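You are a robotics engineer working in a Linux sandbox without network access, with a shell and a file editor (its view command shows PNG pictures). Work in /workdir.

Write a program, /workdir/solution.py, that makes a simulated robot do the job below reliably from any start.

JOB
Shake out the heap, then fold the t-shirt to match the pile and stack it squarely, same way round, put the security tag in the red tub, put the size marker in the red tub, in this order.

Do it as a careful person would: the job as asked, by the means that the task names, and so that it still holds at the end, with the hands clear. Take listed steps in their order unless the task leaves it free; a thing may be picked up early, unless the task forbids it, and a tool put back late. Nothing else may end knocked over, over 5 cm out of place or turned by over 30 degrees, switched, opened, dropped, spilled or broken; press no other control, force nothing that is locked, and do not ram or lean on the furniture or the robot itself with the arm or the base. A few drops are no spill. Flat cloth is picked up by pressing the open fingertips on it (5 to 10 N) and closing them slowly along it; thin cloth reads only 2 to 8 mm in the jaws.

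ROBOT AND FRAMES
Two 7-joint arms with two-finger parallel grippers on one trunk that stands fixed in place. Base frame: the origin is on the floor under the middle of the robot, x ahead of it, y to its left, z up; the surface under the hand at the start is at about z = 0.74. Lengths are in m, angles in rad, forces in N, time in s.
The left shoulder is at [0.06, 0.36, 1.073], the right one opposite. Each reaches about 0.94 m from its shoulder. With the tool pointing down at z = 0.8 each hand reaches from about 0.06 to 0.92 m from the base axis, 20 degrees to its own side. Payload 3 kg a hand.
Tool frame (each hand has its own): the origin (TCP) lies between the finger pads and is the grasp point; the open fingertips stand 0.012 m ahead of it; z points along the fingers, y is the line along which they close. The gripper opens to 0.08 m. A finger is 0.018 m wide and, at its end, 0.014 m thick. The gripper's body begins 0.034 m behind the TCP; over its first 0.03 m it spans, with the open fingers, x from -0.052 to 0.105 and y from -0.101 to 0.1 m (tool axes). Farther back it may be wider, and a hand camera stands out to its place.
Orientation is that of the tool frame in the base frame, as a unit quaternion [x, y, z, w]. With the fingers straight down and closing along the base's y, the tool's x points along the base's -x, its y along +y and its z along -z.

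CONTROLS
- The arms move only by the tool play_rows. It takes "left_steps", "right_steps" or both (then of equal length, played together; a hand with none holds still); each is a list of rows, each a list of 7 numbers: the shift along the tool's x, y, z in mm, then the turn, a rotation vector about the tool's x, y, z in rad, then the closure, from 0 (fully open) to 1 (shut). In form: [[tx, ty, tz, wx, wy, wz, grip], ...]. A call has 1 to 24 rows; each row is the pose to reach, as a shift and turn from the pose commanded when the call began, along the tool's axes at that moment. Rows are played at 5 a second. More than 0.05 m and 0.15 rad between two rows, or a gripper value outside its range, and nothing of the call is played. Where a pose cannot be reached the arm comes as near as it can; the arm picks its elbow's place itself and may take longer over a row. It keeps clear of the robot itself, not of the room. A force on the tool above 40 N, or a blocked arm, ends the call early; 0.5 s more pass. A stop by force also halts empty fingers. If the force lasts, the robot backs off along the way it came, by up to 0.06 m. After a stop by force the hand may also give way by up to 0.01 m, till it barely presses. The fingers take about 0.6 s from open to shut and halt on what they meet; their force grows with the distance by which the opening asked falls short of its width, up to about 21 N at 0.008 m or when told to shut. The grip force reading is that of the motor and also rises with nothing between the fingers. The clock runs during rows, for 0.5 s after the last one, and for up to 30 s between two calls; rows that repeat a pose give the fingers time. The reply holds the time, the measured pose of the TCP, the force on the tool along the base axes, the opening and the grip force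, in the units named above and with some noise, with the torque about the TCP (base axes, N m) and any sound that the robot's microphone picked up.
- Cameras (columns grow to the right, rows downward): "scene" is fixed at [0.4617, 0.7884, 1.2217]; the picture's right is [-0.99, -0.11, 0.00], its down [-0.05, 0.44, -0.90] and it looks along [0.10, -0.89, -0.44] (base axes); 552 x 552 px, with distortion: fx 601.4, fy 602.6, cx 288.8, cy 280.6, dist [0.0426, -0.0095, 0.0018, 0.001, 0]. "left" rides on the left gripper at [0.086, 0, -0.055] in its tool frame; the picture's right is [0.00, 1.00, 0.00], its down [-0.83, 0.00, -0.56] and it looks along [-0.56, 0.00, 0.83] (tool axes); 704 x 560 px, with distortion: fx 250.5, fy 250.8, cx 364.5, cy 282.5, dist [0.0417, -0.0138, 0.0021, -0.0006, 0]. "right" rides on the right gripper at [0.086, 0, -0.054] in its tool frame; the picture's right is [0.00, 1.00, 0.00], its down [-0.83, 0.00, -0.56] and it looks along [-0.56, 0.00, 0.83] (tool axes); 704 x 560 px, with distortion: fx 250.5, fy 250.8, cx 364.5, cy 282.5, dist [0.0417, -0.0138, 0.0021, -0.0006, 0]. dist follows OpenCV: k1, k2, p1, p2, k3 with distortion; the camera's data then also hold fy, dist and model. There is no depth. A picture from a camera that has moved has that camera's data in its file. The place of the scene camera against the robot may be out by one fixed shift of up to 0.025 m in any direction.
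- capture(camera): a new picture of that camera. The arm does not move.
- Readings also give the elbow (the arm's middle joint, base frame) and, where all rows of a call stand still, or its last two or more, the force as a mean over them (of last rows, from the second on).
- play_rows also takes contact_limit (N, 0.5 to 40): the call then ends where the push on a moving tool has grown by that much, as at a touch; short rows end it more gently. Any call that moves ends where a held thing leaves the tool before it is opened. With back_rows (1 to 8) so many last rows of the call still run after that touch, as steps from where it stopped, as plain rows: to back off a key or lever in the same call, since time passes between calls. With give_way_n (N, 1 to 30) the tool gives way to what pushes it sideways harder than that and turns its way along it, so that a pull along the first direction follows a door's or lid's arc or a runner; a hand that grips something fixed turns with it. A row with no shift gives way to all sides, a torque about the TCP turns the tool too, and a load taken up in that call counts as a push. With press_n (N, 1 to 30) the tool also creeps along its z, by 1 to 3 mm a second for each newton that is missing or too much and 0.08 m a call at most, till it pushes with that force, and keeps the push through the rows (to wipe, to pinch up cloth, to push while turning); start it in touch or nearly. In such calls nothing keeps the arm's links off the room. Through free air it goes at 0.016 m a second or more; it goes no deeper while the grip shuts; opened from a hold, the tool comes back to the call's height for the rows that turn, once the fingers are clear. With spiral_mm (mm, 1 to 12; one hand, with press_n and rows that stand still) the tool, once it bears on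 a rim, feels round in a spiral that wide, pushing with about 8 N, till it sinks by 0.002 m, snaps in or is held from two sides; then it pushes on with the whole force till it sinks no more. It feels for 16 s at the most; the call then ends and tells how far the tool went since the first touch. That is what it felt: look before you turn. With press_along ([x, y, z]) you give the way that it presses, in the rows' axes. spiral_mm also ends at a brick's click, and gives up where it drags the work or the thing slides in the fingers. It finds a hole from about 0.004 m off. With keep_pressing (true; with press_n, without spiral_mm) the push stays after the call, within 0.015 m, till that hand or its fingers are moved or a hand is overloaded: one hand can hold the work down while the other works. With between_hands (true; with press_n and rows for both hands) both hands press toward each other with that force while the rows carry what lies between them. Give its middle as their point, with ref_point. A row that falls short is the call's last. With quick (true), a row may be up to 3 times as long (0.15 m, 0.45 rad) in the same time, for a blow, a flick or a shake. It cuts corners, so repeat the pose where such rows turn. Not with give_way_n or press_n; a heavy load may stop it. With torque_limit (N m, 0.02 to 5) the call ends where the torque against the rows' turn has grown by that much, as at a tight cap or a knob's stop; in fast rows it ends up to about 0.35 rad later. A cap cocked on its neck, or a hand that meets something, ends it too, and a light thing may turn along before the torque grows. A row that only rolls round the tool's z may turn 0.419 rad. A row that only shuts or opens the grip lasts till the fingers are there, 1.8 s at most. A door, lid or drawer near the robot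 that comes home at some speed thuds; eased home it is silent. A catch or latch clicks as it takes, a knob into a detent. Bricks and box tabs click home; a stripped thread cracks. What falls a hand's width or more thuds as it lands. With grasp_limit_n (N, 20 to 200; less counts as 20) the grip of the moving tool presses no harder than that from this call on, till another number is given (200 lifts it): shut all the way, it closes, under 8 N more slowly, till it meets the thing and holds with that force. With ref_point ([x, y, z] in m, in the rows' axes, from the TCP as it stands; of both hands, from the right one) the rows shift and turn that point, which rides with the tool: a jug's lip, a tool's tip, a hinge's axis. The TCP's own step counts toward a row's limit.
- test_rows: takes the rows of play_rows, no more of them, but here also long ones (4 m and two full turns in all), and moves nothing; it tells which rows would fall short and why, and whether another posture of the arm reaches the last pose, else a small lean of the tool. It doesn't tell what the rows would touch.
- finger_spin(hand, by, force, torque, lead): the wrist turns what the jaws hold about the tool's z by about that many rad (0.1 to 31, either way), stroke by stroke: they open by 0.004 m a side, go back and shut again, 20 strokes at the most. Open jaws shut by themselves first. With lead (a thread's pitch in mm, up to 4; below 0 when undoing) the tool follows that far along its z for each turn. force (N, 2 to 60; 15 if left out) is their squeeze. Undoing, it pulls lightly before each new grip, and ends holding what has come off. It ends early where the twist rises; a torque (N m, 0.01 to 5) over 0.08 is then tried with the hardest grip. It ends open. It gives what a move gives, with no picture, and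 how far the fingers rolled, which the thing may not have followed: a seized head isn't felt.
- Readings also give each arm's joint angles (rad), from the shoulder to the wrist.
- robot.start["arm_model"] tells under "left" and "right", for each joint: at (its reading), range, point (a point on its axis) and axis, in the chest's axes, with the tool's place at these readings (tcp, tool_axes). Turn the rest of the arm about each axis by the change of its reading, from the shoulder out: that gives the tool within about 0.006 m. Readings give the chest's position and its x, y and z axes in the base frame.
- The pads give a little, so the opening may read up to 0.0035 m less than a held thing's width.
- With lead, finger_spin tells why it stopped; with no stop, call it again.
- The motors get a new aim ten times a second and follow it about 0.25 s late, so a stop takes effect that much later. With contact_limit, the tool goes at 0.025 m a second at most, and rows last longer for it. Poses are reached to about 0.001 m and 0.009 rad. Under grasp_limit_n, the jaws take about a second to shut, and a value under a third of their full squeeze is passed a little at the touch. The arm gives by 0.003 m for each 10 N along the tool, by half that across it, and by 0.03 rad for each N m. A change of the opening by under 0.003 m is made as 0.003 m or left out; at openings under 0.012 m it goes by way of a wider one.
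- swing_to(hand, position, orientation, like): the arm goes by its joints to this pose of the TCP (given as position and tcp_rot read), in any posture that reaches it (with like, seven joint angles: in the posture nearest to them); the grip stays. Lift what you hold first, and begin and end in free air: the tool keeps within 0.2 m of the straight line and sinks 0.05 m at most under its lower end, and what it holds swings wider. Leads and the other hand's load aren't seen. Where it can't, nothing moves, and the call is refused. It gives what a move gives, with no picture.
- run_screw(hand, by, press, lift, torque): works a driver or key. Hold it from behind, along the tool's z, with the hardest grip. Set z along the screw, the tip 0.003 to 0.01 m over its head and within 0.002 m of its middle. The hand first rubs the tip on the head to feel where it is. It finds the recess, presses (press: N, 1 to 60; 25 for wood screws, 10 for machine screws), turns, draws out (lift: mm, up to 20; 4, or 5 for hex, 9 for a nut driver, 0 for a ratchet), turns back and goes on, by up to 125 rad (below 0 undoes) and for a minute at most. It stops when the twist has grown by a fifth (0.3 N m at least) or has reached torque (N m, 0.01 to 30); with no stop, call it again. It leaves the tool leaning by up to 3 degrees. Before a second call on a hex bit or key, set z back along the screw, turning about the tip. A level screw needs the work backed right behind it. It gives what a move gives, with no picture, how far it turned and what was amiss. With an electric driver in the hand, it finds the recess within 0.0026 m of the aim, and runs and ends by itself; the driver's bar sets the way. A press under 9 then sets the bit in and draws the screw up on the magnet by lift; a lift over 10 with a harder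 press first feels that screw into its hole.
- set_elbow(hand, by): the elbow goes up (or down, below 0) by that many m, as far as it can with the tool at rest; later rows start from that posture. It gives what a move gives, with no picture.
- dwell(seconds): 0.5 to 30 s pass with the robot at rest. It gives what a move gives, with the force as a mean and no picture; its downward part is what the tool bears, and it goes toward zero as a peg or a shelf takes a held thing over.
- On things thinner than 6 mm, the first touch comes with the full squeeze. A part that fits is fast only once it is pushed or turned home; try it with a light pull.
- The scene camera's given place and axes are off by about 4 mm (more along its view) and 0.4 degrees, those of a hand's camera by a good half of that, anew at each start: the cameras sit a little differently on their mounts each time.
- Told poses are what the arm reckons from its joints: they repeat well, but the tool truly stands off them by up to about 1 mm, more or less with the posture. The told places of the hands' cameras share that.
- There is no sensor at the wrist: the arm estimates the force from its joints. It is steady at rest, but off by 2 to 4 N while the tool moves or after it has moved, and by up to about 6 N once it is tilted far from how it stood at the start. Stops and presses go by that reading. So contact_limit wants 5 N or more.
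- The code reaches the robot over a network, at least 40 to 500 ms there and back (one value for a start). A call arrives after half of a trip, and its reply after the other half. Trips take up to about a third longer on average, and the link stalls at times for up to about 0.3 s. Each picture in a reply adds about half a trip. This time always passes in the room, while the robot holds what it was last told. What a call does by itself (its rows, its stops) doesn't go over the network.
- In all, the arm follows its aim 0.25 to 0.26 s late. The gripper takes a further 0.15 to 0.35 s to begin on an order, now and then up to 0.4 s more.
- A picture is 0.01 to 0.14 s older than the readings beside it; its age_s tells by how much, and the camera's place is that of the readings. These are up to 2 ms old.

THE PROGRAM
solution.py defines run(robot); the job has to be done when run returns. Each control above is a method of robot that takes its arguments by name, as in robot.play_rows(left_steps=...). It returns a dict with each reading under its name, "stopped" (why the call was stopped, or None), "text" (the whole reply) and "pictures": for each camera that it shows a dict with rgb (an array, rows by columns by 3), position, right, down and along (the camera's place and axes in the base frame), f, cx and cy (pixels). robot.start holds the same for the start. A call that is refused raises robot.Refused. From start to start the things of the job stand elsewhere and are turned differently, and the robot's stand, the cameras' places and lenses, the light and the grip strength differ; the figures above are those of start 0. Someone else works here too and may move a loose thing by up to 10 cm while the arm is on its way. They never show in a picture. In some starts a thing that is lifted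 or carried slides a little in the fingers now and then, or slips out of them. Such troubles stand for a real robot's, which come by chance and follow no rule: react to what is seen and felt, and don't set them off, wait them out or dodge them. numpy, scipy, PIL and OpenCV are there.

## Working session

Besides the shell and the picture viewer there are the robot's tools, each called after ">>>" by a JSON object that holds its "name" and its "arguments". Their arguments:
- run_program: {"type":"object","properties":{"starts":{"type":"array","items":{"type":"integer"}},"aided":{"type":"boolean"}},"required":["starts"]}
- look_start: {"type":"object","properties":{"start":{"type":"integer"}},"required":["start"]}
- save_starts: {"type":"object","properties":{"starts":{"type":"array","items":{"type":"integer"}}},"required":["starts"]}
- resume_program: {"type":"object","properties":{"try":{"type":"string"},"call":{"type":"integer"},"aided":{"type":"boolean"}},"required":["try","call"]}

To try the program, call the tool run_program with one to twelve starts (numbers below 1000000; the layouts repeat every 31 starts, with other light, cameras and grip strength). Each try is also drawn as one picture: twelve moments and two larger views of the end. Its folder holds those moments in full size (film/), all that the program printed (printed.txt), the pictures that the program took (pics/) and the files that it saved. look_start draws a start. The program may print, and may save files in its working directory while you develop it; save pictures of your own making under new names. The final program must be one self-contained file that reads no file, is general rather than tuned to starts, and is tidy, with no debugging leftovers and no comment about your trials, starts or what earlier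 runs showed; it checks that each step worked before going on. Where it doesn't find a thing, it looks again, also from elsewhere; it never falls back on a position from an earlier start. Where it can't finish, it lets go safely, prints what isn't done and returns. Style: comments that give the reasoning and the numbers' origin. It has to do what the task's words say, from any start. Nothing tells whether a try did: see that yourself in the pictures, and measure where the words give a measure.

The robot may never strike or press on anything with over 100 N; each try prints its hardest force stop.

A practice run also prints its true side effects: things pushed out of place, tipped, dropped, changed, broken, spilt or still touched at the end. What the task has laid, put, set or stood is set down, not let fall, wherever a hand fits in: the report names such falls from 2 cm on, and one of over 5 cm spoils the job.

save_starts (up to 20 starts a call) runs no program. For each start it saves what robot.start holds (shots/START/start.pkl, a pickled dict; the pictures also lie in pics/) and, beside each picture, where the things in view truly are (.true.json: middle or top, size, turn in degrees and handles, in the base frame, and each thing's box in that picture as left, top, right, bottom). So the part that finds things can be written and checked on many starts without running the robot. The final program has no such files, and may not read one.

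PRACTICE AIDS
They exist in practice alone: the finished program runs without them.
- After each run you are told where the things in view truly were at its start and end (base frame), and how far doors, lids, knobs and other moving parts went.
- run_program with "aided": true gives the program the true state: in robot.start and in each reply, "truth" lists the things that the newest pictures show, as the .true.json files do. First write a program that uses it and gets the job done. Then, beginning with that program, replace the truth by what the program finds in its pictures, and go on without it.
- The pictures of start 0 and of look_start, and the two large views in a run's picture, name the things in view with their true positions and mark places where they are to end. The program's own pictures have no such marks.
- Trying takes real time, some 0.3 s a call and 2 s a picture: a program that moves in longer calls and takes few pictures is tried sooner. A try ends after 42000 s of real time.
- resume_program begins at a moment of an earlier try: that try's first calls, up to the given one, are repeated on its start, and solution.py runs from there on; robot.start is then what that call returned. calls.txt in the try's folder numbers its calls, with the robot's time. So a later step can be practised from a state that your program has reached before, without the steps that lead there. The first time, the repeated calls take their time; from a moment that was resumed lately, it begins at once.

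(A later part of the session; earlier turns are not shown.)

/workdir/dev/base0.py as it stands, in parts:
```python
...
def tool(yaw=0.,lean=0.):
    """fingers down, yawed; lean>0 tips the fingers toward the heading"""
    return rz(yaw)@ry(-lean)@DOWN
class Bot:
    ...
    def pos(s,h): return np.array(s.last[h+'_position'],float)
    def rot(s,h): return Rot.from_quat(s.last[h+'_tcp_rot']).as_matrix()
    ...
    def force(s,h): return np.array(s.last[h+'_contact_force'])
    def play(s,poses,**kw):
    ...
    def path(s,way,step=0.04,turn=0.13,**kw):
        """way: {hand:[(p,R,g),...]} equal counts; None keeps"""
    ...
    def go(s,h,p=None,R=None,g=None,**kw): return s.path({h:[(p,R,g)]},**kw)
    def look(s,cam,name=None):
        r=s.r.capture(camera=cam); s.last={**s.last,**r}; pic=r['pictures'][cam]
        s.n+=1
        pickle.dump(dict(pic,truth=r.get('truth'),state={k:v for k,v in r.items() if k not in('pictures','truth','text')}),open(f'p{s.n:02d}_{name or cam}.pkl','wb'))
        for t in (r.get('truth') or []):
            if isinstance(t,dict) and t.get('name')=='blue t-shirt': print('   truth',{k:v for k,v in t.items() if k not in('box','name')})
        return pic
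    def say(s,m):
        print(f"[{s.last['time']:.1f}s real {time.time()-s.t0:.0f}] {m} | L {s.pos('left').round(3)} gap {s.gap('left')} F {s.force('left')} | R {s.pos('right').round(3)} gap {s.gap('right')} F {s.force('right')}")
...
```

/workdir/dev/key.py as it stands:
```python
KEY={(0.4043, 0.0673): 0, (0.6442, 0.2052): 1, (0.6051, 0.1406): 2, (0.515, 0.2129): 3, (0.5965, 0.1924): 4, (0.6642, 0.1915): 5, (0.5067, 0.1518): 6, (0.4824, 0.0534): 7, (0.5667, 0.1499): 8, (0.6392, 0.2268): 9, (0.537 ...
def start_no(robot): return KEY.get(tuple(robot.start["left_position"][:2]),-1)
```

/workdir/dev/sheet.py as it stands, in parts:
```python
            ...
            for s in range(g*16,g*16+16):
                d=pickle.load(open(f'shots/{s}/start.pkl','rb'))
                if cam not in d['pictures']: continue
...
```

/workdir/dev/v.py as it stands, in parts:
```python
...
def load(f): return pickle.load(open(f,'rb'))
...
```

View /workdir/dev/a.png

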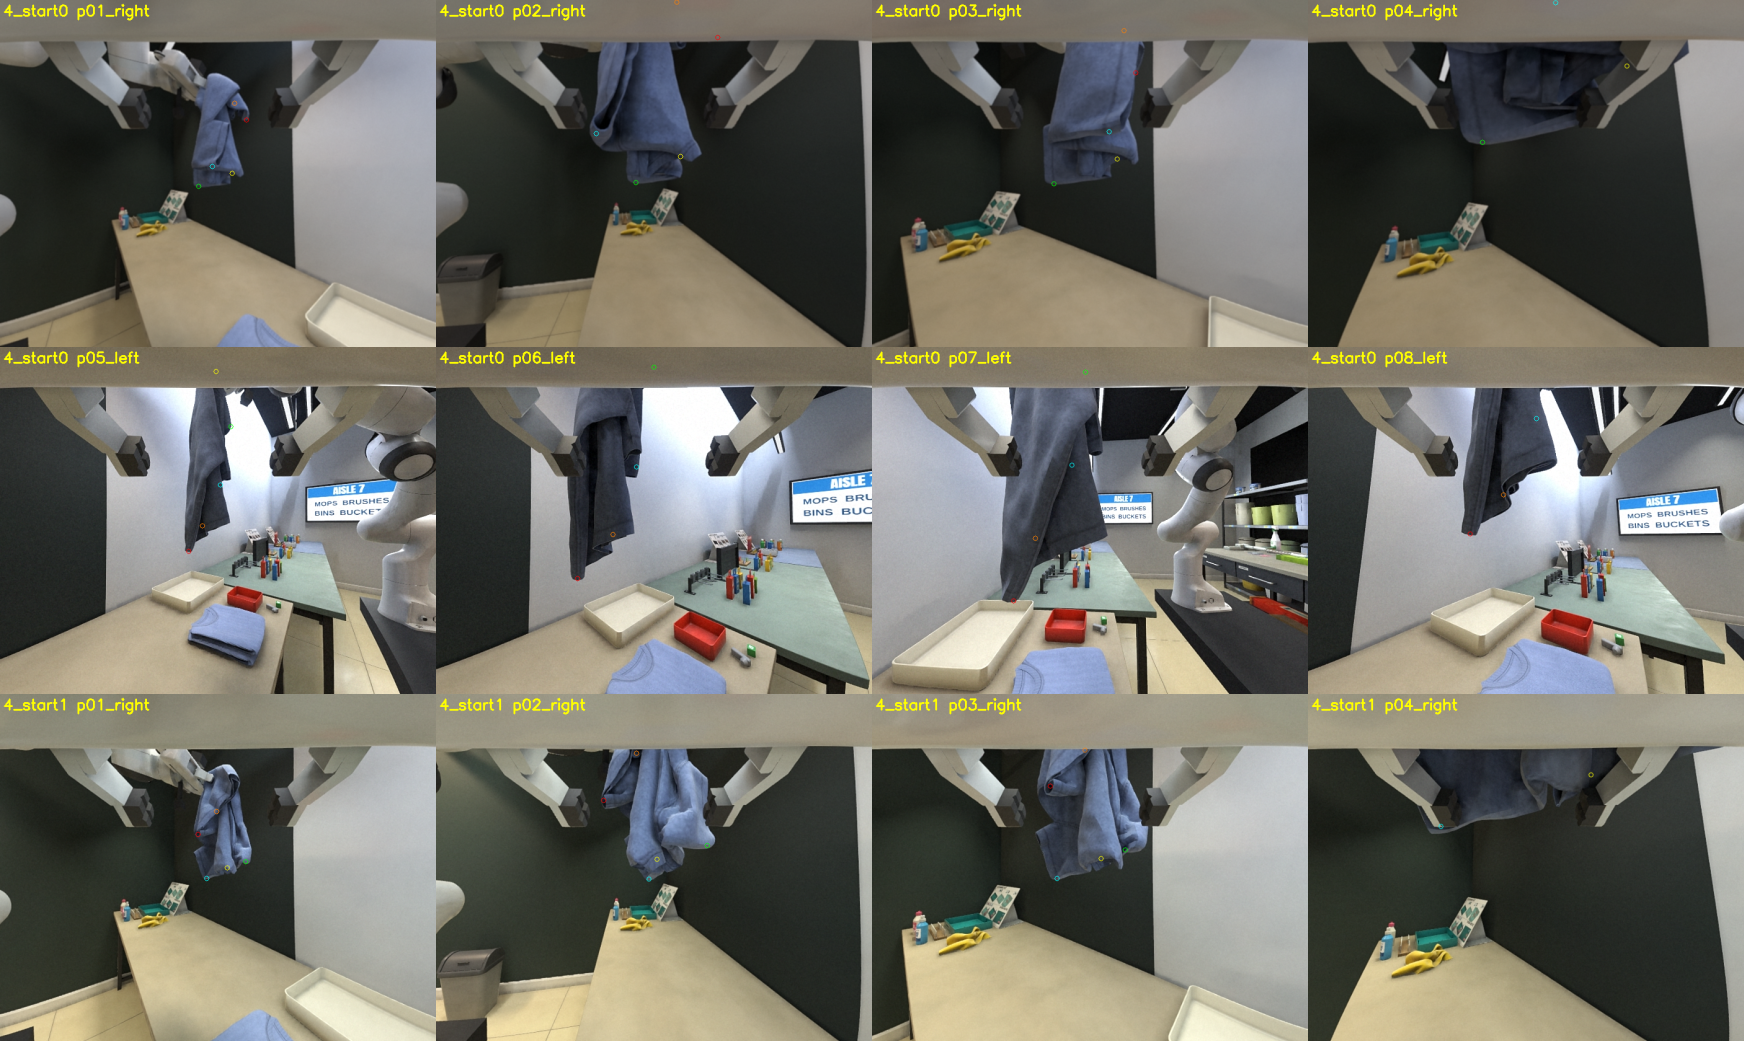

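```bash
cd /workdir; python3 - <<'E'
import pickle
k={tuple(pickle.load(open(f'shots/{s}/start.pkl','rb'))['left_position'][:2]):s for s in range(40)}
open('dev/key.py','w').write('KEY='+repr(k)+'\ndef start_no(robot): return KEY.get(tuple(robot.start["left_position"][:2]),-1)\n')
E
cat > dev/e3.py <<'E'
HEAD={'left':-1.0,'right':0.95}
ST=np.array([0.55,0.24,1.5])
def hv(a): return np.array([np.cos(a),np.sin(a),0])
def tee(b,cam):
    b.look(cam)
    T=[t for t in b.last['truth'] if t['name']=='blue t-shirt'][0]
    return np.array(T['own_corners']+[T['neck']])
def take(b,h,o):
    a=HEAD[h]; C=tee(b,h); k=C[:4,2].argmin(); t=C[k]
    R=tool(a,1.1); g=t+[0,0,0.015]+0.006*R[:,2]
    b.path({h:[(g-0.1*hv(a)-[0,0,0.01],R),(g,R)]}); b.look(h)
    b.go(h,g=1); b.say(f'taken {k} L={b.pos(o)[2]-g[2]:.3f}'); return k,np.linalg.norm(b.pos(o)-g)
def swap(b,h,o):
    aside=ST+(np.array([-0.03,0.3,-0.12]) if o=='left' else np.array([-0.05,-0.25,-0.1]))
    b.path({h:[(ST,tool(HEAD[h],0.9))],o:[(aside,tool(HEAD[o],0.6))]}); b.go(o,g=0)
    b.path({o:[(aside-0.05*hv(HEAD[o]),None),(np.r_[ST[:2],1.1]-0.3*hv(HEAD[o]),tool(HEAD[o],1.0))]}); b.say('swapped')
def pinch(b,h,xy,yaw,g0=0.4,lean=0):
    R=tool(yaw,lean)
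    b.path({h:[([xy[0],xy[1],0.83],R,g0),([xy[0],xy[1],0.76],R,g0)]})
    p=b.pos(h)
    b.play({h:[(p,R,g0)]*3+[(p,R,g0+(1-g0)*k/3) for k in (1,2,3)]},press_n=7); b.say('pinched')
def run(robot):
    b=Bot(robot); no=start_no(robot); want_sleeve=no%2==0
    T=[t for t in robot.start['truth'] if t['name']=='blue t-shirt'][0]; c=np.array(T['centre'])
    b.path({'left':[([c[0],c[1],0.9],tool(0,0),0.3),([c[0],c[1],0.815],None)],'right':[(np.r_[ST[:2],1.2]-0.33*hv(HEAD['right']),tool(HEAD['right'],1.0)),(None,)]})
    b.go('left',g=1); b.say('shut')
    b.path({'left':[([c[0],c[1],1.05],None),(ST-[0,0,0.15],tool(HEAD['left'],0.5))]}); b.say('lifted')
    p=b.pos('left');R=b.rot('left')
    b.play({'left':[(p+[0,0,dz],R,1) for dz in (0.08,0.08,-0.05,-0.05,0.08,0.08,-0.05,-0.05,0,0,0,0,0,0)]},quick=True); b.say('shaken')
    kr,L=take(b,'right','left'); swap(b,'right','left')
    kl,L=take(b,'left','right')
    if (kr>=2)!=want_sleeve:
        swap(b,'left','right'); kr,L=take(b,'right','left')
    pr=np.array([0.68,0.27,1.12]); d=np.array([0.17,0.985,0]); pl=pr+d*(L-0.015)
    b.path({'right':[([0.6,0.15,1.15],None),(pr,tool(0.85,0.9))],'left':[([0.6,0.45,1.35],tool(-0.6,0.8)),(pl,tool(0.1,0.9))]}); b.say('spread')
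    b.look('left');b.look('right')
    e=np.array([0.47,0.33,0.78])
    b.path({'right':[(pr+[0,0,-0.1],None),(e,tool(0.95,0.5))],'left':[(pl+[0,0,-0.1],None),(e+np.array([0.05,0.999,0])*(L-0.015),tool(0.1,0.3))]},step=0.03)
    b.go('left',g=0.3)
    b.path({'left':[(b.pos('left')+[0,0.03,0.08],None),([0.66,0.58,1.15],tool(0,-0.45))]})
    C=tee(b,'left'); b.say('laid')
    k=kr^1; cen=C[:4].mean(0); u=(cen-C[k])[:2]; u/=np.linalg.norm(u)
    yaw=(np.arctan2(u[1],u[0])+np.pi/2)%np.pi-np.pi/2
    pinch(b,'left',C[k,:2]+0.02*u,yaw); b.look('left')
    W=0.40 if kr>=2 else 0.25
    pr=np.array([0.68,0.27,1.22]); pl=pr+d*W
    b.path({'right':[([0.55,0.3,1.0],None),(pr,tool(0.85,0.9))],'left':[(b.pos('left')+[0,0,0.25],None),(pl,tool(0.1,0.9))]}); b.say('spread2')
    for i in range(14):
        f0=b.force('left')-b.force('right')
        b.go('left',b.pos('left')+0.012*d); b.say('pull')
        if i==0: ref=(b.force('left')-b.force('right'))@d
        if (b.force('left')-b.force('right'))@d<ref-6: break
    b.go('left',b.pos('left')-0.012*d)
    b.look('left');b.look('right')
    pl=b.pos('left'); W=np.linalg.norm(pl-pr); Rl,Rr=b.rot('left'),b.rot('right')
    dz=(0.05,0.05,-0.05,-0.05,0.05,0.05,-0.05,-0.05,0,0,0,0)
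    b.play({'left':[(pl+[0,0,z],Rl,1) for z in dz],'right':[(pr+[0,0,z],Rr,1) for z in dz]},quick=True)
    tee(b,'left')
    e=np.array([0.43,0.33,0.80])
    b.path({'right':[(pr+[0,0,-0.1],None),(e,tool(0.95,0.5))],'left':[(pl+[0,0,-0.1],None),(e+np.array([0.05,0.999,0])*W,tool(0.1,0.3))]},step=0.03)
    b.path({'right':[(None,None,0.3)],'left':[(None,None,0.3)]})
    b.path({'right':[(b.pos('right')+[0,-0.05,0.08],None),([0.45,0.0,1.05],None)],'left':[(b.pos('left')+[0,0.03,0.08],None),([0.66,0.58,1.15],tool(0,-0.45))]})
    b.look('left'); b.say('end')
E
cat dev/base0.py dev/key.py dev/e3.py > solution.py; python3 -c "import solution"
```

```text
(no output)
```

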